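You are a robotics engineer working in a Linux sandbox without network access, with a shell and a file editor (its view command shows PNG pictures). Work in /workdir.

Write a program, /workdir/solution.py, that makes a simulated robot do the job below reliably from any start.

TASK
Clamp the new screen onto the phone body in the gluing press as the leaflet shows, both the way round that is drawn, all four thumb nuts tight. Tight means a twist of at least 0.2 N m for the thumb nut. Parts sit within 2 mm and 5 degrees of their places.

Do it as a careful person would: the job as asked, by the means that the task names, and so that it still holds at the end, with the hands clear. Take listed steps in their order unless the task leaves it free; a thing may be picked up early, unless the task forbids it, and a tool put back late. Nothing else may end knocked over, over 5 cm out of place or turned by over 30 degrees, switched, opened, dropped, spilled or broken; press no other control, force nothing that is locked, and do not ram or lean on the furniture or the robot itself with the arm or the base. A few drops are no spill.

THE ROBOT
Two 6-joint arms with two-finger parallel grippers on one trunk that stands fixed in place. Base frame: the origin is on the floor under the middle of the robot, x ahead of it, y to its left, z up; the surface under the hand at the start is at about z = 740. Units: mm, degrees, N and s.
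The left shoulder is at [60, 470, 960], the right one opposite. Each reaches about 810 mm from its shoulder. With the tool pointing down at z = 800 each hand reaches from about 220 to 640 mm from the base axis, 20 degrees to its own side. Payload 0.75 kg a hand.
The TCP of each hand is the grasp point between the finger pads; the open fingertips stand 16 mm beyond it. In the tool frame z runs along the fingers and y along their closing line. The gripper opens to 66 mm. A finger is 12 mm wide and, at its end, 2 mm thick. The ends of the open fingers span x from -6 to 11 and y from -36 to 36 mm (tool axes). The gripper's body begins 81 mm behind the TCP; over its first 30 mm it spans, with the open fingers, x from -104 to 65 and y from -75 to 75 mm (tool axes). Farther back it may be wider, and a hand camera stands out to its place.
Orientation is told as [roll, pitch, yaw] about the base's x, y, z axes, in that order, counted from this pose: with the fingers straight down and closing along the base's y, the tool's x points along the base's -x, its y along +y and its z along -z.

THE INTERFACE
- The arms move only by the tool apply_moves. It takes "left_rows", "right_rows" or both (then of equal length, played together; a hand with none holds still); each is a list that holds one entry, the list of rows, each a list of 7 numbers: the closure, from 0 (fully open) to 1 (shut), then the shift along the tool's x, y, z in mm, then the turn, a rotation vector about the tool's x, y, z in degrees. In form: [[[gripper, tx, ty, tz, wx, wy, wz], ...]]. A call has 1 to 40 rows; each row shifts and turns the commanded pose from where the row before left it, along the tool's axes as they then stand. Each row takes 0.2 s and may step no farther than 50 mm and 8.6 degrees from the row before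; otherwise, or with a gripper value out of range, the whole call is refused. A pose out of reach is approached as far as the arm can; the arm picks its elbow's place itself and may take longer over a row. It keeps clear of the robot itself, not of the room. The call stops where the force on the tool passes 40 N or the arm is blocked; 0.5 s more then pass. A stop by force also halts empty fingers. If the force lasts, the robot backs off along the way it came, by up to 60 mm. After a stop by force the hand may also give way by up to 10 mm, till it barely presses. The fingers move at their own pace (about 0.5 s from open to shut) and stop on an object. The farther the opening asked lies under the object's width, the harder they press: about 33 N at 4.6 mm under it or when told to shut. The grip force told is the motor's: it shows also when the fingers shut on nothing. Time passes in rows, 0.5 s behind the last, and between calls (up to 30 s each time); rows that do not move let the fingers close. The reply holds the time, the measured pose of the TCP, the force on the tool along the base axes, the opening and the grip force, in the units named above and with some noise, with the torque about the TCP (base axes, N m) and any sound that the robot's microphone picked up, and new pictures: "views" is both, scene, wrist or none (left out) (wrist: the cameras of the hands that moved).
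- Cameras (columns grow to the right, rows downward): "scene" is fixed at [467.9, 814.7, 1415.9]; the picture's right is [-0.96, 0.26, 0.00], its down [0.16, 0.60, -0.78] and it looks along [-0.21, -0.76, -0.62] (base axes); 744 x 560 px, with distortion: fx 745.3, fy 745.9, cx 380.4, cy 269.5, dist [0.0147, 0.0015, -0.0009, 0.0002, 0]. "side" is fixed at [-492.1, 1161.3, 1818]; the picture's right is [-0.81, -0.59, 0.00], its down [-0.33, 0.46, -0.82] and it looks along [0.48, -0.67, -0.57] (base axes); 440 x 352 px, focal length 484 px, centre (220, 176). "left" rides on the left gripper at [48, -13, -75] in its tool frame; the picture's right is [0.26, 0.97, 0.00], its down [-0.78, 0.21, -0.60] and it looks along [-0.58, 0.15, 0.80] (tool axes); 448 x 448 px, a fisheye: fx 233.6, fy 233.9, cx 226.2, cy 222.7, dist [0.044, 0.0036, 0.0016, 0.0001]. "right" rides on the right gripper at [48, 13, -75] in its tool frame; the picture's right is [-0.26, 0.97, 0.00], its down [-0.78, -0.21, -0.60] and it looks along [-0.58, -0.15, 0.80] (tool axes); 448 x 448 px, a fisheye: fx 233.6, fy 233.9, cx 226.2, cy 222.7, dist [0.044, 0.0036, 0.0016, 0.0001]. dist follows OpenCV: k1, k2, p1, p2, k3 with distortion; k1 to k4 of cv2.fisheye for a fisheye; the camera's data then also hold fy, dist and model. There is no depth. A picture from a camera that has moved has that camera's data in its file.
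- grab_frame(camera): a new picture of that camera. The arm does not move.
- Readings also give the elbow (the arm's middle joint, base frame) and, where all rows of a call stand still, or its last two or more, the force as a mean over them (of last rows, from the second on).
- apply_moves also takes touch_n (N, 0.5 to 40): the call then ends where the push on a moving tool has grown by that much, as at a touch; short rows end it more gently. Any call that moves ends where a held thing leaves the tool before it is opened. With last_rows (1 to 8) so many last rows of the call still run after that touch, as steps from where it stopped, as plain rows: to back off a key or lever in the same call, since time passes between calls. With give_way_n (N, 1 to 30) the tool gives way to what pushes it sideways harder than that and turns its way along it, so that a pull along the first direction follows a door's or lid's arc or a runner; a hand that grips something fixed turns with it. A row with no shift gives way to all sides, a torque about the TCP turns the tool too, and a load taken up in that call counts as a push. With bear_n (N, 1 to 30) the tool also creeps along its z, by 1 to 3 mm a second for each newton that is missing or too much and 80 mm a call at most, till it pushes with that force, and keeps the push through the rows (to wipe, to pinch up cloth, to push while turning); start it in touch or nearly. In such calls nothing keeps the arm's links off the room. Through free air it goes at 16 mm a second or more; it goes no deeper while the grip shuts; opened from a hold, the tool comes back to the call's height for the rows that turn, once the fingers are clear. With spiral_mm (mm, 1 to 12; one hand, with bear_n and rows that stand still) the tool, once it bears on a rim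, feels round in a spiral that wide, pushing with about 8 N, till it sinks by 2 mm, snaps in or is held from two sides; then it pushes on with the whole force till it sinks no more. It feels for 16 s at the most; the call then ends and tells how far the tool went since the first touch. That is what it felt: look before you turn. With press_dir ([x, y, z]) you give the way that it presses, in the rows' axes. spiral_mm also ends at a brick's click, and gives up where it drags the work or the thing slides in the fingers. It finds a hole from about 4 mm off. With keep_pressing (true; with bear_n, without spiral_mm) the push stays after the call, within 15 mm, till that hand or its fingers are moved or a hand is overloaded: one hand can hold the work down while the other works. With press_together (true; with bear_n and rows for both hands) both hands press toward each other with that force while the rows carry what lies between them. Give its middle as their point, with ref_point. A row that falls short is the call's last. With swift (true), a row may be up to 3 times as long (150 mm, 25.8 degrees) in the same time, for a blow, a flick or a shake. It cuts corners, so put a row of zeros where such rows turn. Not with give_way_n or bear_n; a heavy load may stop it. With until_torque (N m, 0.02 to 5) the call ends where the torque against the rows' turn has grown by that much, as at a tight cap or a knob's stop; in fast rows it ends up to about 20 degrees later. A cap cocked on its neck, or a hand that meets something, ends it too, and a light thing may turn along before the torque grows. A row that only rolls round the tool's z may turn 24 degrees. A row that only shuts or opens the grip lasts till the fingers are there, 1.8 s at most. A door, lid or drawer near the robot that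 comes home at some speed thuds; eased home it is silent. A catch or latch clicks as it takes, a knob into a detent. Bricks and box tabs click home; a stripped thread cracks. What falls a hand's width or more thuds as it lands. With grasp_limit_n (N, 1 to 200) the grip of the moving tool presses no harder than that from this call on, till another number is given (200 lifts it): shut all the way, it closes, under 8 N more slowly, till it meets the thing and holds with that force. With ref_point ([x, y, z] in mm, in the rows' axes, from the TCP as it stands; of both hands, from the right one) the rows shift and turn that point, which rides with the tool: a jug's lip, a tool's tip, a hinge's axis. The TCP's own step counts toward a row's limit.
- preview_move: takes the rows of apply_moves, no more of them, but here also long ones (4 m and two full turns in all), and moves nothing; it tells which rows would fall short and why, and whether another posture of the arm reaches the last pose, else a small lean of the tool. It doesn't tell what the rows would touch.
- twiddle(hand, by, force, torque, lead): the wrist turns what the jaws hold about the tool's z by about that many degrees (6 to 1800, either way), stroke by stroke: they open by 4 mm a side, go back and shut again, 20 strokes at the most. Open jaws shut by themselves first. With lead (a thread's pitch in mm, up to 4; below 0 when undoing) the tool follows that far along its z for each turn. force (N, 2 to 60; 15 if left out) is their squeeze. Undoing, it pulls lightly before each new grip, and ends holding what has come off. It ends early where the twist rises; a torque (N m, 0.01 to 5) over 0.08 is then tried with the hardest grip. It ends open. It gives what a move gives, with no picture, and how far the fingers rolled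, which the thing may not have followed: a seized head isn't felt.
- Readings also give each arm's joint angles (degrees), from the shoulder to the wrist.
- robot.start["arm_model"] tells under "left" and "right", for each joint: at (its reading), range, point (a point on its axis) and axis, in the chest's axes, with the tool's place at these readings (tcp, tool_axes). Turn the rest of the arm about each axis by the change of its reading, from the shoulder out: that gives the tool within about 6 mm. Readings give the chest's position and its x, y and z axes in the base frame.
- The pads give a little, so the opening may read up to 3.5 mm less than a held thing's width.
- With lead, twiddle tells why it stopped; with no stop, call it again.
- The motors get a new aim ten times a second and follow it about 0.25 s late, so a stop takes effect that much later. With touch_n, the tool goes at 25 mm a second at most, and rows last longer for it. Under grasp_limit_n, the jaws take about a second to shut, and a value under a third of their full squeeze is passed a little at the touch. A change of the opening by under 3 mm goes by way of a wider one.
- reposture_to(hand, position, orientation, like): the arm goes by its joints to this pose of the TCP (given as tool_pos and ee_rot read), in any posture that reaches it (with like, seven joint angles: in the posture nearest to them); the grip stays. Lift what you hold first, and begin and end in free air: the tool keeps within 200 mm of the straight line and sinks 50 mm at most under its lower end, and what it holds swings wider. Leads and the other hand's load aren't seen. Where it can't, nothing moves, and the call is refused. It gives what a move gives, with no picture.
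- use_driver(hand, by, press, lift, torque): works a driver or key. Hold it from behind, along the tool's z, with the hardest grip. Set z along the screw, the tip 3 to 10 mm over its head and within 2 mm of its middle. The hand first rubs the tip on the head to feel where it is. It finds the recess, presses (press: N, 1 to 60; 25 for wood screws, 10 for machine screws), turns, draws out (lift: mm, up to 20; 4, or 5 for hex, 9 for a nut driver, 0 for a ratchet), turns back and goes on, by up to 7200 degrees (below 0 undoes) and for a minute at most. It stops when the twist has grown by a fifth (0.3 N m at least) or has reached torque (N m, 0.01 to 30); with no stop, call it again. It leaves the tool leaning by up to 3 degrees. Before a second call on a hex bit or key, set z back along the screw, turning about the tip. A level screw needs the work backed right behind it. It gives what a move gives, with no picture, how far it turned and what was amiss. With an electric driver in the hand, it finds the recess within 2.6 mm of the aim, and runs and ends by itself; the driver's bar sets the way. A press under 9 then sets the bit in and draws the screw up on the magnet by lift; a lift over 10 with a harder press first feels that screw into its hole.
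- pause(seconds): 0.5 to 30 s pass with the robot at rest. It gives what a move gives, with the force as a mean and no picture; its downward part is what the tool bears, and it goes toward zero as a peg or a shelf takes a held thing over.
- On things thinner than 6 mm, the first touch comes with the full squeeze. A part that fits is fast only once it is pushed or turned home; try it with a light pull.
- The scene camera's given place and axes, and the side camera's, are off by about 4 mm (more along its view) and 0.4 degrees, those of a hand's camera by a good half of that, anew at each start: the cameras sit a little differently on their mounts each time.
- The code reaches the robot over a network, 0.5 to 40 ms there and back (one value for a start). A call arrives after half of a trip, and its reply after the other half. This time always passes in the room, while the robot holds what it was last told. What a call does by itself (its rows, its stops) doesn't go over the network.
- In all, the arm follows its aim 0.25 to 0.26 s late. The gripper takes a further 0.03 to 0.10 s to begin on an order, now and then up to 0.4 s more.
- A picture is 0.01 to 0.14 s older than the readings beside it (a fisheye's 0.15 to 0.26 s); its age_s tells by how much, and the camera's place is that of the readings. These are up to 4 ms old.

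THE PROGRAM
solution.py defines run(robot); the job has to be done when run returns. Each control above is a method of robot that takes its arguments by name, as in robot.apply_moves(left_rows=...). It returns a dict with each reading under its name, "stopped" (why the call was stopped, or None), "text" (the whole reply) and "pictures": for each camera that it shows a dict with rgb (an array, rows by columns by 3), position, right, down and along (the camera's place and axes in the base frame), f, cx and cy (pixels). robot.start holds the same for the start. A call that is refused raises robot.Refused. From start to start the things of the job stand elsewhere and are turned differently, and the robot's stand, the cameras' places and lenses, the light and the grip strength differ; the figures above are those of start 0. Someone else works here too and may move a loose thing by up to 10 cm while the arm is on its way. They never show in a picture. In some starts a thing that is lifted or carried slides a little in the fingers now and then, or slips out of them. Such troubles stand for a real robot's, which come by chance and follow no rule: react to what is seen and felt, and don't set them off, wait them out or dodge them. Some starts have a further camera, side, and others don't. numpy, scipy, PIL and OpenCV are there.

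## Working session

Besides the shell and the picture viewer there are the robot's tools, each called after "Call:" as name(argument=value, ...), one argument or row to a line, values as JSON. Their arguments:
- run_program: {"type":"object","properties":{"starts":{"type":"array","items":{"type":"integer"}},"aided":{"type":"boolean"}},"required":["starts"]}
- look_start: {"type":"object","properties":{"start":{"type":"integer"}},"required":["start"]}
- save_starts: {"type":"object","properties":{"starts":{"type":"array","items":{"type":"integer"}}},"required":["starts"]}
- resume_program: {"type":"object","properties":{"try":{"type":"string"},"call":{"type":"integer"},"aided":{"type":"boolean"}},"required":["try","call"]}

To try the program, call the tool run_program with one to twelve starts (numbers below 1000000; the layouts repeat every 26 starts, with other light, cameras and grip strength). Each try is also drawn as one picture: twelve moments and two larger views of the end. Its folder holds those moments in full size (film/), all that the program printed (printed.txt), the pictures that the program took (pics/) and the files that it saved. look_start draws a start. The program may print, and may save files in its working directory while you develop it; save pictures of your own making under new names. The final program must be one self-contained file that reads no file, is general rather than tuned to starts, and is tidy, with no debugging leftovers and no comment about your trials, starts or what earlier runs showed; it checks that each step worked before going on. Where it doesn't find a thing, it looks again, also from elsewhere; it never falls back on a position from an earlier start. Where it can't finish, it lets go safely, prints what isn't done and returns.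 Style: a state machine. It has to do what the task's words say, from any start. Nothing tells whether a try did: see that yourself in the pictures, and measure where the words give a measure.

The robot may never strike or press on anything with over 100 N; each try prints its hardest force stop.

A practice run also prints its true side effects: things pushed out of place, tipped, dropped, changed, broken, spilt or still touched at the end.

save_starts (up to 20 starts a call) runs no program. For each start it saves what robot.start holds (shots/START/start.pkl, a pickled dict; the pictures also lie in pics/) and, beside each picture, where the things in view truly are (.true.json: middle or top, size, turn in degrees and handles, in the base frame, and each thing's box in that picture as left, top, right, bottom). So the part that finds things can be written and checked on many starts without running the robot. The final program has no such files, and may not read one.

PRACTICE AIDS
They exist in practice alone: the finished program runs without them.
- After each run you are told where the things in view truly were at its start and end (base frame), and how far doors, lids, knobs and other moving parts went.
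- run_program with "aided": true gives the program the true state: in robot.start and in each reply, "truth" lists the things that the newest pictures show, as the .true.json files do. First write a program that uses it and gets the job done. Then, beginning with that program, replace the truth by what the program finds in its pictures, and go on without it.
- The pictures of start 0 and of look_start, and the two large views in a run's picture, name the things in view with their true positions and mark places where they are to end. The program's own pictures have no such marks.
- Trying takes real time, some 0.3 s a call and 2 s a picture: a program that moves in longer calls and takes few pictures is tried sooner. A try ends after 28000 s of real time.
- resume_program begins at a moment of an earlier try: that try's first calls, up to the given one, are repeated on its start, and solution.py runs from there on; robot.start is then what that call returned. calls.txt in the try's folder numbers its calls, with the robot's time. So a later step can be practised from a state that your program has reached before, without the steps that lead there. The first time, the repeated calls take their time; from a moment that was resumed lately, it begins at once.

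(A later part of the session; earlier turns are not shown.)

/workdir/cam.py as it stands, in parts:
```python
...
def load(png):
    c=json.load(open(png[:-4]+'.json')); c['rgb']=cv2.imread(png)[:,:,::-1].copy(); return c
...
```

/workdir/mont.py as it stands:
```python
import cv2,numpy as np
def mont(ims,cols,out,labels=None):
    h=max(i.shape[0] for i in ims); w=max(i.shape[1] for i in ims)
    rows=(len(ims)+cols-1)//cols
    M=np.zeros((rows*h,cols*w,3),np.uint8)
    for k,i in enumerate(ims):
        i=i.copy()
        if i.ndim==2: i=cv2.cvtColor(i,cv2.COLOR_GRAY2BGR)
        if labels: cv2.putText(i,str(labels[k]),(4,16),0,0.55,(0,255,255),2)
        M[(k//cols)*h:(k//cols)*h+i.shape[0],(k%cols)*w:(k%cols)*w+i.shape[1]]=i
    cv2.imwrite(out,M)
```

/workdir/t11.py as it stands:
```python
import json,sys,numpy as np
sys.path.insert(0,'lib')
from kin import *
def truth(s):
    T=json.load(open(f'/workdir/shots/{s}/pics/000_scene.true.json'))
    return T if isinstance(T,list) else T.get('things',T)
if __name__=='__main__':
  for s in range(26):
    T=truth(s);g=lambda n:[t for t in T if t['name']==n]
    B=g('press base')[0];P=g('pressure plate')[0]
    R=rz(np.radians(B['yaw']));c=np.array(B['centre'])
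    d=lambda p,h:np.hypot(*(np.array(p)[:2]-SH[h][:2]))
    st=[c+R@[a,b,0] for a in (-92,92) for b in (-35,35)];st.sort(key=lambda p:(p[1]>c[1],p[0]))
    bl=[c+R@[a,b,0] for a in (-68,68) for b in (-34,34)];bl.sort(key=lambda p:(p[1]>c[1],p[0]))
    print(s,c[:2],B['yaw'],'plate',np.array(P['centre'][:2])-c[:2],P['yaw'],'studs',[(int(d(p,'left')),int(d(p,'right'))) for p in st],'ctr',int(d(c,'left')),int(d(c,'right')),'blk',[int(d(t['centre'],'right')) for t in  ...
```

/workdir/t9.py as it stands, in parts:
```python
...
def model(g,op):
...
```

View /workdir/v/a.png

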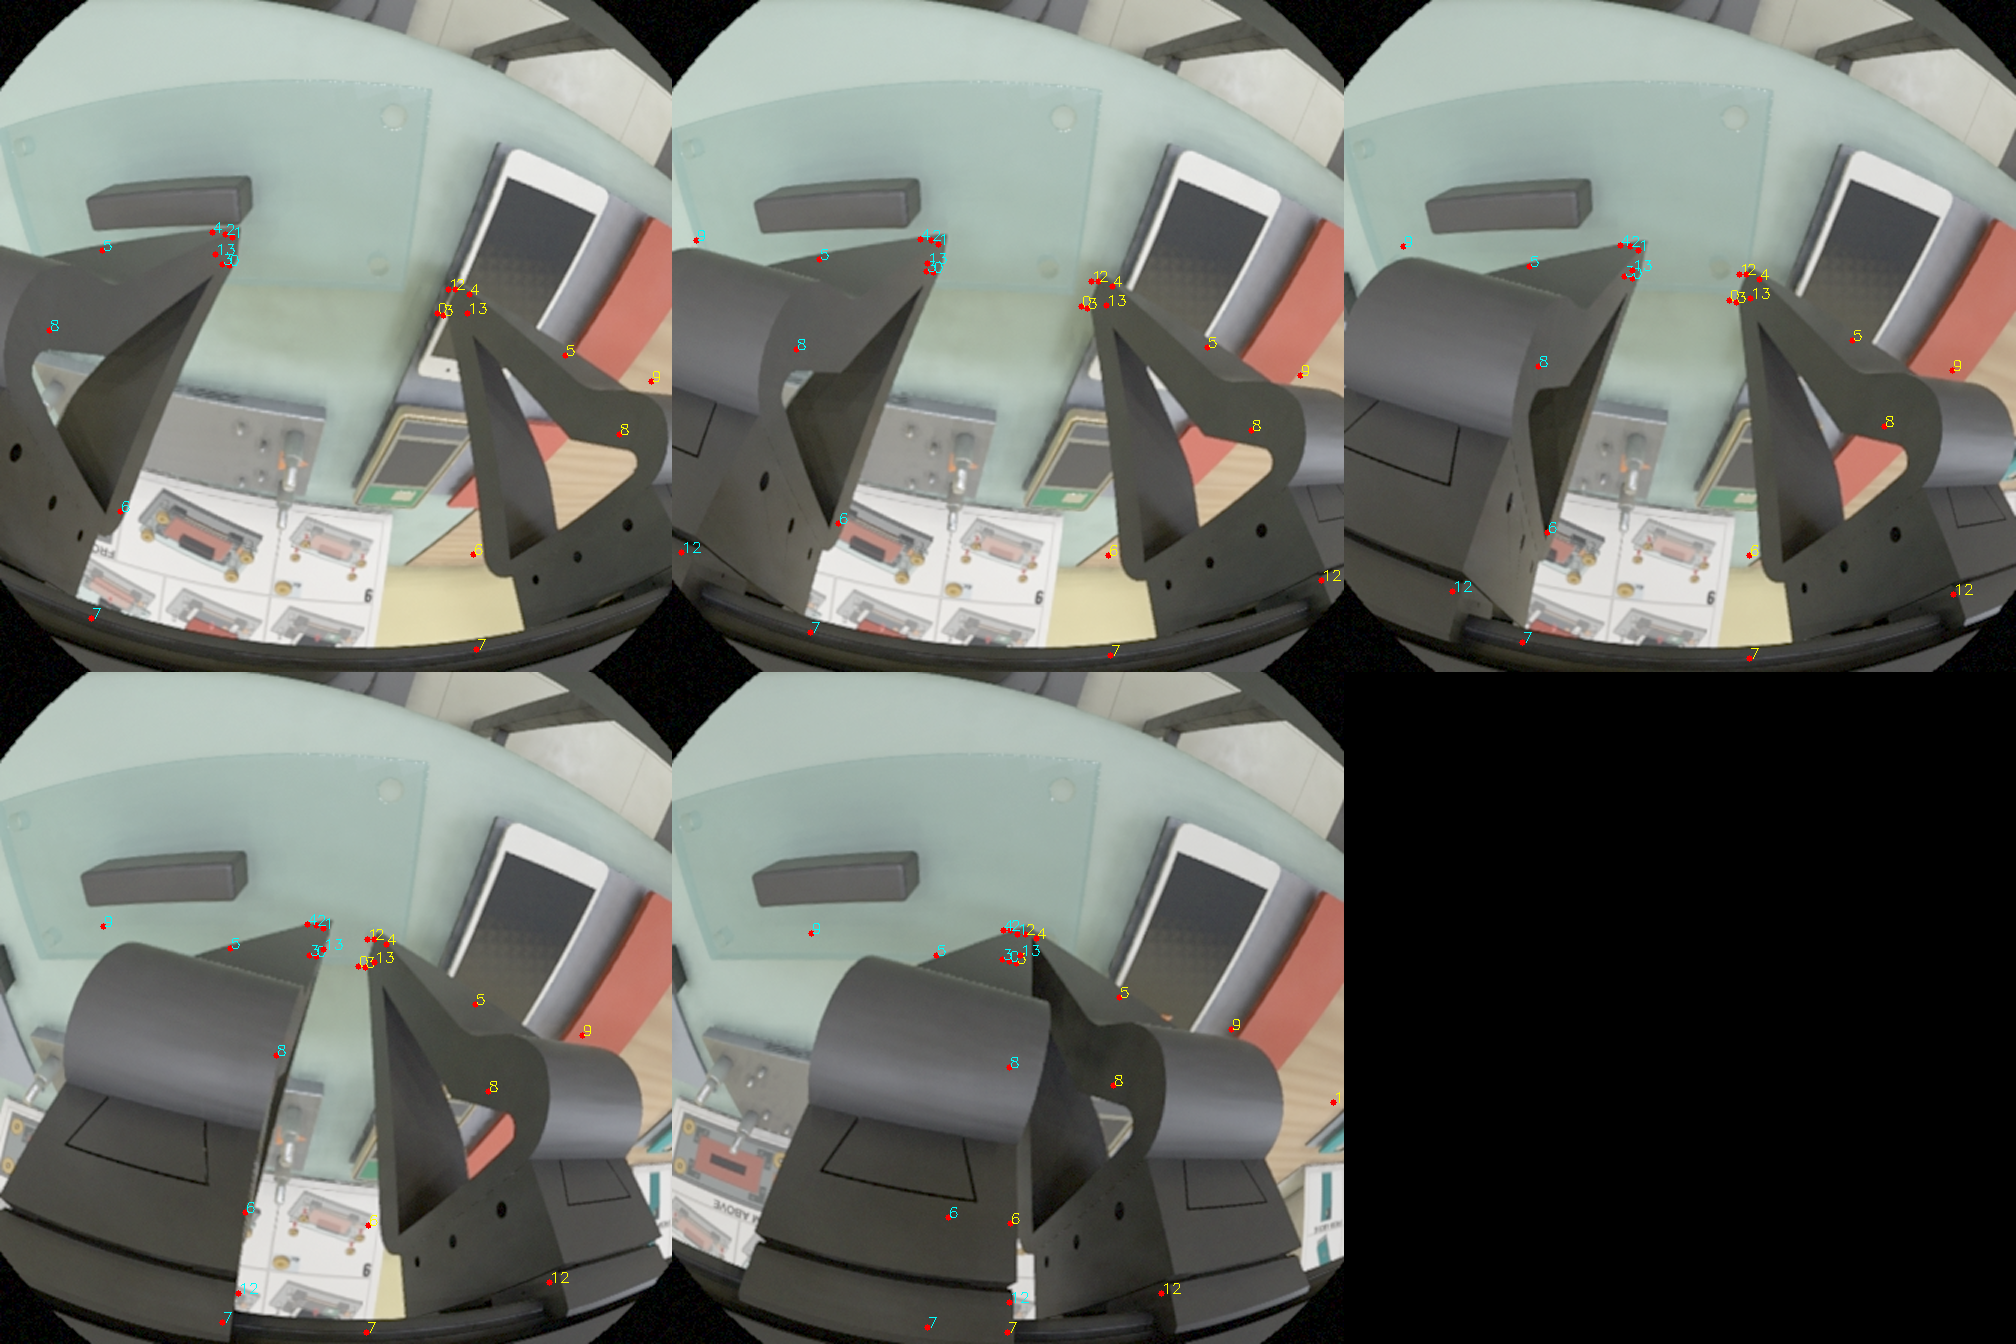

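```bash
mkdir -p /workdir/src && cd /workdir/src && cat > a_geometry.py <<'E'
"""Clamp the new screen onto the phone body in the gluing press.

Units are mm and radians.  A pose is a 4x4 matrix; a small motion is a
6-vector (shift, turn) in the frame that it moves.
"""
import itertools
from dataclasses import dataclass, field

import cv2
import numpy as np
from scipy.spatial.transform import Rotation

cv2.setNumThreads(1)

DEG = np.pi / 180
TABLE = 740.0
UP = np.array([0.0, 0.0, 1.0])


class Trouble(Exception):
    """A step did not work; it may be tried again."""


# ---------------------------------------------------------------- rigid motions

def rx(a):
    c, s = np.cos(a), np.sin(a)
    return np.array([[1, 0, 0], [0, c, -s], [0, s, c]])


def ry(a):
    c, s = np.cos(a), np.sin(a)
    return np.array([[c, 0, s], [0, 1, 0], [-s, 0, c]])


def rz(a):
    c, s = np.cos(a), np.sin(a)
    return np.array([[c, -s, 0], [s, c, 0], [0, 0, 1]])


def unit(v):
    v = np.asarray(v, float)
    return v / (np.linalg.norm(v, axis=-1, keepdims=True) + 1e-12)


def pose(R=None, p=(0, 0, 0)):
    T = np.eye(4)
    if R is not None:
        T[:3, :3] = R
    T[:3, 3] = p
    return T


def shifted(T, d):
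    """The pose moved by d along the world's axes."""
    return pose(T[:3, :3], T[:3, 3] + d)


def inv(T):
    return pose(T[:3, :3].T, -T[:3, :3].T @ T[:3, 3])


def carry(T, points):
    return np.asarray(points, float) @ T[:3, :3].T + T[:3, 3]


def turn(v):
    return cv2.Rodrigues(np.array(v, float))[0]


def turn_vector(R):
    return Rotation.from_matrix(R).as_rotvec()


def turn_onto(a, b):
    """The shortest turn that takes the direction a to b."""
    axis = np.cross(a, b)
    return turn(unit(axis) * np.arctan2(np.linalg.norm(axis), np.dot(a, b)))


def motion(x):
    return pose(turn(x[3:]), x[:3])


def motion_of(T):
    return np.r_[T[:3, 3], turn_vector(T[:3, :3])]


def adjoint(T):
    R = T[:3, :3]
    A = np.zeros((6, 6))
    A[:3, :3] = A[3:, 3:] = R
    A[:3, 3:] = np.cross(T[:3, 3], R.T).T
    return A


def yaw_of(T):
    return np.arctan2(T[1, 0], T[0, 0])


def lean_of(T):
    """The angle between a pose's z axis and the vertical line."""
    return np.arccos(min(1.0, abs(T[2, 2])))


def wrap(a, period=2 * np.pi):
    return (a + period / 2) % period - period / 2


def spread(*sigmas):
    """A covariance from three deviations in mm and three in degrees."""
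    return np.diag(np.array(sigmas, float) * [1, 1, 1, DEG, DEG, DEG]) ** 2


def apart(a, b):
    """The horizontal distance between two poses."""
    return np.hypot(*(a[:2, 3] - b[:2, 3]))


# ---------------------------------------------------------------- the robot's build

HANDS = ("left", "right")
SHOULDER = {"left": np.array([60.0, 470.0, 960.0]), "right": np.array([60.0, -470.0, 960.0])}
UPPER_ARM, FOREARM, HAND = np.array([59.55, 0.0, 300.0]), 300.0, 199.75
DOWN = np.diag([-1.0, 1.0, -1.0])
WIDE = 66.0
TIP = np.array([2.5, 0.0, 16.4])


def forward(side, q):
    """The tool's pose at these joint angles, and its Jacobian in the tool's frame."""
    R1 = rz(q[0])
    R2 = R1 @ ry(q[1])
    R3 = R2 @ ry(q[2])
    R4 = R3 @ rz(q[3])
    R5 = R4 @ ry(q[4])
    R6 = R5 @ rz(q[5])
    shoulder = SHOULDER[side]
    elbow = shoulder + R2 @ UPPER_ARM
    wrist = elbow + R3[:, 2] * FOREARM
    tcp = wrist + R6[:, 2] * HAND
    axes = np.array([UP, R1[:, 1], R1[:, 1], R3[:, 2], R4[:, 1], R5[:, 2]])
    levers = tcp - np.array([shoulder, shoulder, elbow, wrist, wrist, wrist])
    return pose(R6, tcp), np.vstack([(np.cross(axes, levers) @ R6).T, (axes @ R6).T])


def stretch(side, T):
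    """How far the wrist is from the shoulder at this tool pose (or these poses)."""
    return np.linalg.norm(T[..., :3, 3] - T[..., :3, 2] * HAND - SHOULDER[side], axis=-1)


def joints(side, T):
    """The elbow-up joint angles for a tool pose."""
    w = T[:3, 3] - T[:3, 2] * HAND - SHOULDER[side]
    upper, crank = np.linalg.norm(UPPER_ARM), np.arctan2(UPPER_ARM[0], UPPER_ARM[2])
    bend = np.arccos(np.clip((w @ w - upper ** 2 - FOREARM ** 2) / (2 * upper * FOREARM), -1, 1))
    q0 = np.arctan2(w[1], w[0])
    q1 = (np.arctan2(np.hypot(w[0], w[1]), w[2]) - crank
          - np.arctan2(FOREARM * np.sin(bend), upper + FOREARM * np.cos(bend)))
    q2 = bend + crank
    M = (rz(q0) @ ry(q1 + q2)).T @ T[:3, :3]
    return np.array([q0, q1, q2, np.arctan2(M[1, 2], M[0, 2]),
                     np.arccos(np.clip(M[2, 2], -1, 1)), np.arctan2(M[2, 1], -M[2, 0])])


def nominal_mount(side):
    """The hand camera's pose in the tool's frame, as built."""
    s = 1 if side == "right" else -1
    return pose(rz((90 + s * 14.83) * DEG) @ rx(-36.6 * DEG), (47.65, s * 12.65, -75.0))


def read_pose(side, reply):
    """The tool's pose by the motors; a picture's axes tell its turn more finely."""
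    R = Rotation.from_euler("xyz", reply[side + "_ee_rot"], degrees=True).as_matrix() @ DOWN
    picture = reply["pictures"].get(side)
    if picture is not None:
        axes = np.array([picture["right"], picture["down"], picture["along"]]).T
        R = Rotation.from_matrix(axes @ nominal_mount(side)[:3, :3].T).as_matrix()
    return pose(R, reply[side + "_tool_pos"])
E
cat > b_view.py <<'E'


# ---------------------------------------------------------------- pictures

def ring(radius, z, n=24, centre=(0, 0)):
    a = (np.arange(n) + 0.5) * 2 * np.pi / n
    return np.c_[centre[0] + radius * np.cos(a), centre[1] + radius * np.sin(a), np.full(n, float(z))]


# One finger as convex pieces in the tool's frame, y counted from its gripping face.
FINGER_PIECES = (
    np.array([(-2, 0, 16.3), (7, 0, 16.8), (7.5, 2.4, 16.8), (-2, 2.2, 16.3), (9.2, 4.7, 12), (15.7, 18.1, -20),
              (18, 24, -38), (18, 5, -38), (-27, 6.6, -55), (-27, 26, -55)]),
    np.array([(x, y, z) for x, z, _ in ring(10, 0, 10, (17.5, -45)) for y in (4.5, 26)]),
    np.array([(x, y, z) for x, z in ((-24, -54), (20, -50), (20, -74), (-24, -74)) for y in (5.5, 27)]),
)


@dataclass
class Edges:
    """Points on a thing's edges, the way to the outside there, and the step in colour (Lab) that way."""
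    point: np.ndarray
    along: np.ndarray
    outward: np.ndarray
    step: np.ndarray
    signed: np.ndarray

    @staticmethod
    def of(point, along, outward, step, signed=True):
        n = len(point)
        full = [np.broadcast_to(np.asarray(v, float), (n, 3)) for v in (point, along, outward, step)]
        return Edges(*full, np.full(n, signed))

    @staticmethod
    def join(parts):
        return Edges(*(np.concatenate(column) for column in zip(*(vars(p).values() for p in parts))))

    def __getitem__(self, keep):
        return Edges(*(v[keep] for v in vars(self).values()))

    def moved(self, T):
        R = T[:3, :3]
        return Edges(carry(T, self.point), self.along @ R.T, self.outward @ R.T, self.step, self.signed)


@dataclass
class Fit:
    """A thing's pose in a camera's frame, how well it is known, and how well the edges agree."""
    X: np.ndarray
    info: np.ndarray
    share: float
    count: int


class View:
    """One picture of a hand's fisheye camera."""

    def __init__(self, side, reply):
        self.side = side
        self.lens = reply["pictures"][side]
        self.read = read_pose(side, reply)
        self.opening = reply[side + "_opening"]
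        lab = cv2.cvtColor(self.lens["rgb"].astype(np.float32) / 255, cv2.COLOR_RGB2Lab)
        self.lab = cv2.GaussianBlur(lab, (0, 0), 0.6)
        self.free = np.zeros(lab.shape[:2], np.uint8)
        cv2.circle(self.free, (int(self.lens["cx"]), int(self.lens["cy"])), 248, 1, -1)
        self.free[:2] = self.free[:, :2] = self.free[:, -2:] = self.free[405:] = 0
        self.camera = None

    def project(self, q):
        c, d = self.lens, self.lens["dist"]
        r = np.hypot(q[..., 0], q[..., 1]) + 1e-9
        t = np.arctan2(r, q[..., 2])
        s = t * t
        k = t * (1 + s * (d[0] + s * (d[1] + s * (d[2] + s * d[3])))) / r
        return np.stack([c["f"] * q[..., 0] * k + c["cx"], c["fy"] * q[..., 1] * k + c["cy"]], -1)

    def ray(self, uv):
        c, d = self.lens, self.lens["dist"]
        x, y = (uv[..., 0] - c["cx"]) / c["f"], (uv[..., 1] - c["cy"]) / c["fy"]
        t = r = np.hypot(x, y) + 1e-9
        for _ in range(6):
            s = t * t
            t = r / (1 + s * (d[0] + s * (d[1] + s * (d[2] + s * d[3]))))
        return np.stack([x / r * np.sin(t), y / r * np.sin(t), np.cos(t)], -1)

    @staticmethod
    def sample(image, uv, mode=cv2.INTER_LINEAR):
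        shape = uv.shape[:-1]
        grid = uv.reshape(-1, shape[-1], 2).astype(np.float32)
        return cv2.remap(image, grid, None, mode).reshape(shape + image.shape[2:])

    def outline(self, X, pieces):
        """The pixels that these convex pieces cover."""
        mask = np.zeros_like(self.free)
        for piece in pieces:
            q = carry(X, piece)
            q = np.vstack([q] + [(w * q[:, None] + (1 - w) * q).reshape(-1, 3) for w in (0.25, 0.5)][:2 * (len(q) < 30)])
            q = q[q[:, 2] > 0.25 * np.linalg.norm(q, axis=1)]
            if len(q) > 2:
                hull = cv2.convexHull(np.round(self.project(q) * 16).astype(np.int32))
                cv2.fillConvexPoly(mask, hull, 1, shift=4)
        return mask

    def hide(self, X, pieces, margin=2):
        mask = cv2.dilate(self.outline(X, pieces), np.ones((2 * margin + 1,) * 2, np.uint8))
        self.free = self.free & (1 - mask)

    def hide_fingers(self, mount):
        self.hide(inv(mount), [(piece + (0, self.opening / 2, 0)) * (1, s, 1)
                               for piece in FINGER_PIECES for s in (1, -1)])

    def normals(self, X, edges):
        """Where the edges' points fall in the picture, and the way to the outside there."""
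        q, R = carry(X, edges.point), X[:3, :3]
        uv = self.project(q)
        t = unit(self.project(q + 0.05 * edges.along @ R.T) - uv)
        n = np.c_[-t[:, 1], t[:, 0]]
        out = self.project(q + 0.05 * edges.outward @ R.T) - uv
        return uv, n * np.where((out * n).sum(1) < 0, -1, 1)[:, None]

    def find_edges(self, uv, n, edges, reach):
        """The likeliest step in colour within reach of each point, across its edge."""
        k = np.arange(-reach - 1.5, reach + 1.51, 0.5)
        t = np.c_[n[:, 1], -n[:, 0]]
        grid = (uv[:, None, None] + n[:, None, None] * k[:, None]
                + t[:, None, None] * np.array([-1.0, 0.0, 1.0])[:, None, None])
        colour = self.sample(self.lab, grid, cv2.INTER_CUBIC).mean(1)
        free = self.sample(self.free, grid[:, 1], cv2.INTER_NEAREST) > 0
        slope = (colour[:, 4:] - colour[:, :-4]) / 2 * edges.step[:, None]
        power = np.where(edges.signed[:, None], slope.sum(2), np.linalg.norm(slope, axis=2))
        before, here, after, k = power[:, :-2], power[:, 1:-1], power[:, 2:], k[3:-3]
        peak = (here >= after) & (here > before) & (here > 1) & free[:, 4:-2] & free[:, 2:-4]
        merit = peak * np.sqrt(np.abs(here)) * np.exp(-0.5 * (k / (0.8 * reach)) ** 2)
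        best = np.arange(len(uv)), merit.argmax(1)
        curve = np.minimum(before[best] - 2 * here[best] + after[best], -1e-6)
        offset = k[best[1]] + 0.25 * (before[best] - after[best]) / curve
        return uv + n * offset[:, None], merit[best] > 0

    def fit(self, model, X0, cov, start=None, reaches=(6, 4, 3, 2, 2)):
        """Move a thing from start till its edges lie on the picture's, held back by the belief X0, cov."""
        X = X0 if start is None else start
        prior = np.linalg.inv(cov)
        for reach in reaches:
            edges = model(inv(X)[:3, 3])
            if len(edges.point):
                edges = edges[self.sample(self.free, self.project(carry(X, edges.point)), cv2.INTER_NEAREST) > 0]
            if len(edges.point) < 8:
                return Fit(X0, np.zeros((6, 6)), 0.0, 0)
            uv, n = self.normals(X, edges)
            target, found = self.find_edges(uv, n, edges, reach)
            for width in (0.5, 0.3, 0.25):
                q = carry(X, edges.point)
                uv = self.project(q)
                slope = np.stack([((self.project(q + 0.01 * X[:3, j]) - uv) * n).sum(1) * 100 for j in range(3)], 1)
                J = np.c_[slope, np.cross(edges.point, slope)]
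                miss = ((target - uv) * n).sum(1)
                weight = found / (1 + (miss / (reach * width)) ** 2) ** 2
                info = (J.T * weight) @ J
                X = X @ motion(np.linalg.solve(info + prior, J.T @ (weight * miss) - prior @ motion_of(inv(X0) @ X)))
        agree = found & (np.abs(miss) < 0.8)
        self.debug = (uv, agree, miss, edges, n, target, found)  # DEV
        return Fit(X, info, agree.mean(), int(agree.sum()))
E
cd /workdir; python - <<'E'
import pickle,numpy as np
from t11 import truth
print(truth(0)[0],truth(0)[1],truth(0)[-1],truth(0)[-3])
for s in range(26):
  for t in truth(s):
    if t['name'] in('corner block','thumb nut') and t['centre'][2] not in (747,748,752,753): print(s,t)
E
```

```text
{'name': 'press base', 'centre': [470.0, 66.0, 767.0], 'size': [220.0, 110.0, 55.0], 'yaw': -87.0, 'tilt': 0, 'foot_top_z': [740.0, 795.0], 'box': [176, 255, 289, 404]} {'name': 'corner block', 'centre': [552.0, -234.0, 748.0], 'size': [29.0, 29.0, 17.0], 'yaw': -60.0, 'tilt': 0, 'foot_top_z': [740.0, 757.0], 'box': [143, 203, 164, 226]} {'name': 'thumb nut', 'centre': [432.0, -209.0, 752.0], 'size': [27.0, 27.0, 14.0], 'yaw': 49.0, 'tilt': 0, 'foot_top_z': [745.0, 759.0], 'box': [225, 202, 242, 216]} {'name': 'pressure plate', 'centre': [288.0, 75.0, 756.0], 'size': [212.0, 94.0, 32.0], 'yaw': -78.0, 'tilt': 0, 'foot_top_z': [740.0, 772.0], 'box': [303, 258, 436, 376]}
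11 {'name': 'thumb nut', 'centre': [293.0, -232.0, 750.0], 'size': [27.0, 27.0, 14.0], 'yaw': -57.0, 'tilt': 30, 'foot_top_z': [735.0, 765.0], 'box': [280, 409, 300, 429]}
12 {'name': 'thumb nut', 'centre': [473.0, -328.0, 750.0], 'size': [27.0, 27.0, 14.0], 'yaw': 26.0, 'tilt': 45, 'foot_top_z': [733.0, 768.0], 'box': [482, 386, 509, 412]}
21 {'name': 'thumb nut', 'centre': [468.0, -231.0, 750.0], 'size': [27.0, 27.0, 14.0], 'yaw': -124.0, 'tilt': 45, 'foot_top_z': [733.0, 768.0], 'box': [170, 166, 189, 180]}
24 {'name': 'thumb nut', 'centre': [333.0, -188.0, 750.0], 'size': [27.0, 27.0, 14.0], 'yaw': 153.0, 'tilt': 32, 'foot_top_z': [734.0, 766.0], 'box': [349, 465, 371, 489]}
```

```bash
cd /workdir; cat > t15.py <<'E'
import json,cv2
from mont import *
ims=[];lb=[]
for s in range(26):
  for cam in ('scene','right'):
    T=json.load(open(f'shots/{s}/pics/000_{cam}.true.json'));T=T if isinstance(T,list) else T['things']
    for t in T:
      if t['tilt']>2:
        if cam=='scene': print(s,t['name'],t['centre'],t['tilt'],t['yaw'])
        b=t['box'];x,y=(b[0]+b[2])//2,(b[1]+b[3])//2
        im=cv2.copyMakeBorder(cv2.imread(f'shots/{s}/pics/000_{cam}.png'),24,24,24,24,0)[max(y,0):y+48,max(x,0):x+48]
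        if im.size: ims.append(cv2.resize(im,None,fx=4,fy=4,interpolation=cv2.INTER_CUBIC));lb.append(f"{s} {cam[0]} {t['tilt']}")
mont(ims,8,'v/a.png',lb)
E
python t15.py
```

```text
0 corner block [370.0, -69.0, 752.0] 16 93.0
3 corner block [286.0, -277.0, 753.0] 14 137.0
7 corner block [575.0, -144.0, 752.0] 13 -4.0
10 corner block [502.0, -122.0, 753.0] 17 99.0
11 thumb nut [293.0, -232.0, 750.0] 30 -57.0
12 thumb nut [473.0, -328.0, 750.0] 45 26.0
21 thumb nut [468.0, -231.0, 750.0] 45 -124.0
24 thumb nut [333.0, -188.0, 750.0] 32 153.0
```

View /workdir/v/a.png

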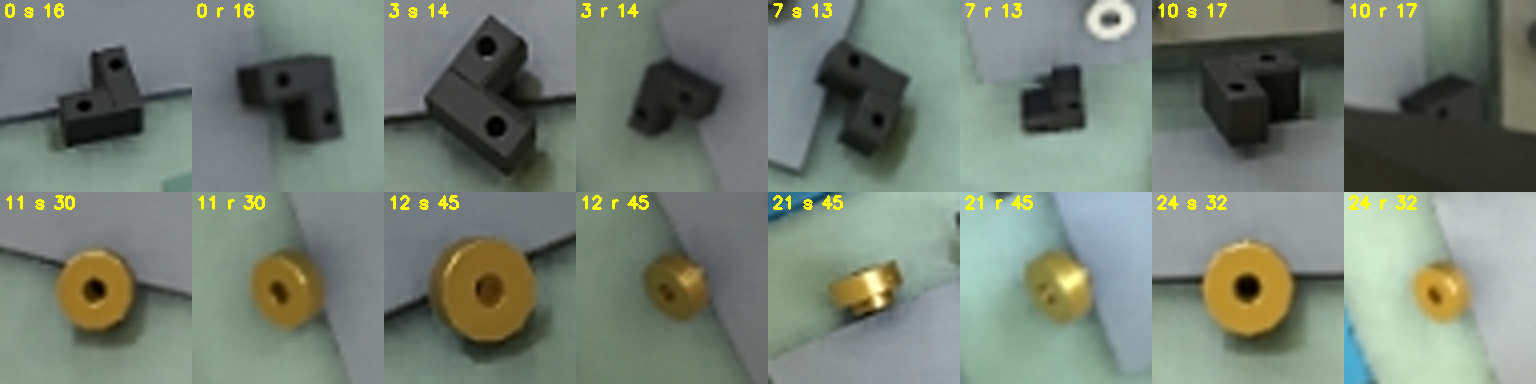

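```bash
cd /workdir/src && sed -i 's/^from scipy.spatial.transform import Rotation/from scipy.spatial import ConvexHull\nfrom scipy.spatial.transform import Rotation/' a_geometry.py && cat > c_shapes.py <<'E'


# ---------------------------------------------------------------- what the things look like

def stations(a, b, gap):
    a, b = np.asarray(a, float), np.asarray(b, float)
    n = max(1, round(np.linalg.norm(b - a) / gap))
    return a + (b - a) * ((np.arange(n) + 0.5) / n)[:, None]


def drawn(corners, gap, step, signed=True):
    """The edges of a level figure whose corners run anticlockwise."""
    corners = np.asarray(corners, float)
    return Edges.join([Edges.of(stations(a, b, gap), unit(b - a), np.cross(unit(b - a), UP), step, signed)
                       for a, b in zip(corners, np.roll(corners, -1, 0))])


def oblong(length, width, z, radius=0.0, centre=(0, 0)):
    """The corners of a level rectangle, rounded by radius."""
    arc = np.linspace(0, np.pi / 2, 4) if radius else np.zeros(1)
    return np.array([(centre[0] + sx * (length / 2 - radius) + radius * np.cos(a + k * np.pi / 2),
                      centre[1] + sy * (width / 2 - radius) + radius * np.sin(a + k * np.pi / 2), z)
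                     for k, (sx, sy) in enumerate(((1, 1), (-1, 1), (-1, -1), (1, -1))) for a in arc])


def prism(corners, height):
    return np.vstack([corners, corners + height * UP])


class Shape:
    """A thing made of convex pieces, with marks on its top faces; its origin is on its underside."""

    def __init__(self, pieces, gap, step, signed=True, marks=()):
        self.pieces = [np.asarray(piece, float) for piece in pieces]
        self.marks = list(marks)
        self.planes, edges, faces, owner = [], [], [], []
        for k, piece in enumerate(self.pieces):
            hull = ConvexHull(piece)
            self.planes.append(np.unique(hull.equations.round(5), axis=0))
            for i, neighbours in enumerate(hull.neighbors):
                for corner, j in enumerate(neighbours):
                    n1, n2 = hull.equations[i, :3], hull.equations[j, :3]
                    if i < j and n1 @ n2 < 0.999:
                        a, b = piece[np.delete(hull.simplices[i], corner)]
                        points = stations(a, b, gap)
                        edges.append(Edges.of(points, unit(b - a), unit(n1 + n2), step, signed))
                        faces += [(n1, n2)] * len(points)
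                        owner += [k] * len(points)
        self.edges, self.faces, self.owner = Edges.join(edges), np.array(faces), np.array(owner)

    def __call__(self, eye):
        """The outline and the marks as seen from eye."""
        facing = (self.faces * (eye - self.edges.point)[:, None]).sum(2) > 0
        rim = facing[:, 0] != facing[:, 1]
        edges, owner = self.edges[rim], self.owner[rim]
        sight = unit(eye - edges.point)
        beside = edges.point + 0.5 * unit(edges.outward - sight * (sight * edges.outward).sum(1)[:, None])
        clear = np.ones(len(owner), bool)
        for k, planes in enumerate(self.planes if len(self.planes) > 1 else ()):
            rate, height = sight @ planes[:, :3].T + 1e-9, beside @ planes[:, :3].T + planes[:, 3]
            enter = np.where(rate < 0, -height / rate, -np.inf).max(1)
            leave = np.where(rate > 0, -height / rate, np.inf).min(1)
            clear &= (enter > leave) | (owner == k)
        return Edges.join([edges[clear]] + [mark[unit(eye - mark.point)[:, 2] > 0.3] for mark in self.marks])


def finger_edges(opening):
    """The fingers' outline where it stands against the room, in the tool's frame."""
    lines = (((-2.55, 0.34, 13.0), (-25.05, 6.52, -50.0), 2.5, (-1, -1, 0)),
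             ((7.0, 0.05, 16.7), (-2.0, -0.05, 16.15), 1.1, (0, -1, 1)),
             ((15.67, 18.14, -20.0), (9.18, 4.67, 12.0), 1.7, (1, 1, 1)))
    parts = []
    for s in (1, -1):
        for a, b, gap, outward in lines:
            a, b = (np.add(v, (0, opening / 2, 0)) * (1, s, 1) for v in (a, b))
            parts.append(Edges.of(stations(a, b, gap), unit(b - a), np.multiply(outward, (1, s, 1)), (0.4, 0, 0)))
    return Edges.join(parts)
E
cat > d_world.py <<'E'


# ---------------------------------------------------------------- where things are

class World:
    """A Kalman filter over each arm's errors, the press's pose, and the pose of the one thing in question.

    An arm's error is an offset in each joint, and a small wander of the tool that fades as the arm moves.
    """
    OFFSETS = np.array([0.7, 0.7, 0.7, 2.2, 2.2, 2.2]) * DEG
    WANDER = spread(0.8, 0.8, 0.8, 0.35, 0.35, 0.35)
    SLOT = {"left": slice(0, 12), "right": slice(12, 24), "press": slice(24, 30), "thing": slice(30, 36)}

    def __init__(self):
        self.mount = {side: nominal_mount(side) for side in HANDS}
        self.error = {side: np.zeros(12) for side in HANDS}
        self.last = {side: None for side in HANDS}
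        self.pose = {"press": np.eye(4), "thing": np.eye(4)}
        self.cov = np.zeros((36, 36))
        for side in HANDS:
            k = self.SLOT[side].start
            self.cov[k:k + 6, k:k + 6] = np.diag(self.OFFSETS ** 2)
            self.cov[k + 6:k + 12, k + 6:k + 12] = self.WANDER

    def true(self, side, read):
        """Where the tool is when the motors read this pose."""
        return forward(side, joints(side, read) + self.error[side][:6])[0] @ motion(self.error[side][6:])

    def reading(self, side, T):
        """The joint angles that the motors read when the tool is at T."""
        return joints(side, T @ inv(motion(self.error[side][6:]))) - self.error[side][:6]

    def camera(self, view):
        return self.true(view.side, view.read) @ self.mount[view.side]

    def calibrate(self, view):
        """Find how the camera sits on its mount from the fingers' outline."""
        edges = finger_edges(view.opening)
        fit = view.fit(lambda eye: edges, inv(nominal_mount(view.side)), spread(2, 2, 2.5, 0.15, 0.15, 0.15),
                       reaches=(12, 8, 5, 3, 2, 2))
        if fit.share > 0.6:
            self.mount[view.side] = inv(fit.X)
        return fit.share > 0.6

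    def travel(self, side, read):
        """Let the tool's wander fade over the way that the arm has gone."""
        if self.last[side] is not None:
            step = motion_of(inv(self.last[side]) @ read)
            keep = np.exp(-np.linalg.norm(step[:3]) / 500 - np.linalg.norm(step[3:]) / 1.5 - 0.01)
            k = slice(self.SLOT[side].start + 6, self.SLOT[side].stop)
            self.error[side][6:] *= keep
            self.cov[k] *= keep
            self.cov[:, k] *= keep
            self.cov[k, k] += (1 - keep ** 2) * self.WANDER
        self.last[side] = read

    def suppose(self, slot, T, cov):
        k = self.SLOT[slot]
        self.pose[slot] = T
        self.cov[k] = self.cov[:, k] = 0
        self.cov[k, k] = cov

    def doubt(self, slot, cov):
        self.cov[self.SLOT[slot], self.SLOT[slot]] += cov

    def expect(self, view, slot):
        """A thing's pose in the camera's frame, its covariance, and its derivative by the state."""
        side = view.side
        tool = self.true(side, view.read)
        back = -adjoint(inv(self.pose[slot]) @ tool)
        H = np.zeros((6, 36))
        H[:, self.SLOT[side]] = np.hstack([back @ forward(side, joints(side, view.read))[1], back])
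        H[:, self.SLOT[slot]] = np.eye(6)
        X = inv(tool @ self.mount[side]) @ self.pose[slot]
        return X, H @ self.cov @ H.T + spread(0.1, 0.1, 0.15, 0.04, 0.04, 0.04), H

    def absorb(self, view, slot, fit):
        X0, S, H = self.expect(view, slot)
        Si = np.linalg.inv(S)
        gain = self.cov @ H.T @ Si
        change = gain @ motion_of(inv(X0) @ fit.X)
        self.cov = self.cov - gain @ (S - np.linalg.inv(fit.info + Si)) @ gain.T
        self.cov = (self.cov + self.cov.T) / 2
        for side in HANDS:
            self.error[side] = self.error[side] + change[self.SLOT[side]]
        for name in self.pose:
            self.pose[name] = self.pose[name] @ motion(change[self.SLOT[name]])
E
cd /workdir; cat > fw.py <<'E'
import glob,pickle,sys,time,os
for _f in sorted(glob.glob('/workdir/src/[a-y]_*.py')): exec(compile(open(_f).read(),_f,'exec'))
from mont import mont
np.set_printoptions(precision=2,suppress=True,linewidth=180)
def draw(v,sc=2,crop=None,gam=.7):
    im=(255*(v.lens['rgb'][:,:,::-1]/255.)**gam).astype(np.uint8)
    im=cv2.resize(im,None,fx=sc,fy=sc,interpolation=cv2.INTER_CUBIC)
    uv,ok=v.debug[:2]
    for u,a in zip(uv,ok): cv2.circle(im,tuple(((u+.5)*sc*16-8).astype(int)),14,(0,255,0) if a else (0,0,255),-1,cv2.LINE_AA,4)
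    if crop:
        c=((uv.min(0)+uv.max(0))/2*sc).astype(int);r=int(crop*sc)
        im=cv2.copyMakeBorder(im,r,r,r,r,0)[c[1]:c[1]+2*r,c[0]:c[0]+2*r]
    return im
def rect(v,X,z,x0,x1,y0,y1,s,gam=.8):
    xs,ys=np.meshgrid(np.arange(x0,x1,1/s),np.arange(y1,y0,-1/s))
    uv=v.project(carry(X,np.stack([xs,ys,xs*0+z],-1)))
    im=View.sample(np.ascontiguousarray(v.lens['rgb'][:,:,::-1]),uv,cv2.INTER_CUBIC)
    return (255*(im/255.)**gam).astype(np.uint8)
E
cat > t16.py <<'E'
exec(open('fw.py').read())
ims=[]
for st in range(40):
  s=pickle.load(open(f'shots/{st}/start.pkl','rb'));W=World()
  for h in HANDS:
    v=View(h,s);ok=W.calibrate(v)
    if not ok or v.debug[1].mean()<.8: print(st,h,ok,v.debug[1].mean(),W.mount[h][:3,3]-nominal_mount(h)[:3,3])
L=pickle.load(open('runs/005_start0/log.pkl','rb'));W=World()
for i in (2,3,4,5,6):
    v=View('left',L[i])
    if i==2: W.calibrate(v)
    t=time.time();v.hide_fingers(W.mount['left']);print(time.time()-t)
    im=(255*(v.lens['rgb'][:,:,::-1]/255.)**.55).astype(np.uint8);im[v.free==0,2]+=60;ims.append(im)
mont(ims,3,'v/a.png')
E
python t16.py
```

```text
30 right False 0.5267857142857143 [0. 0. 0.]
0.003622293472290039
0.001621246337890625
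0.0017278194427490234
0.0017299652099609375
0.001636505126953125
```

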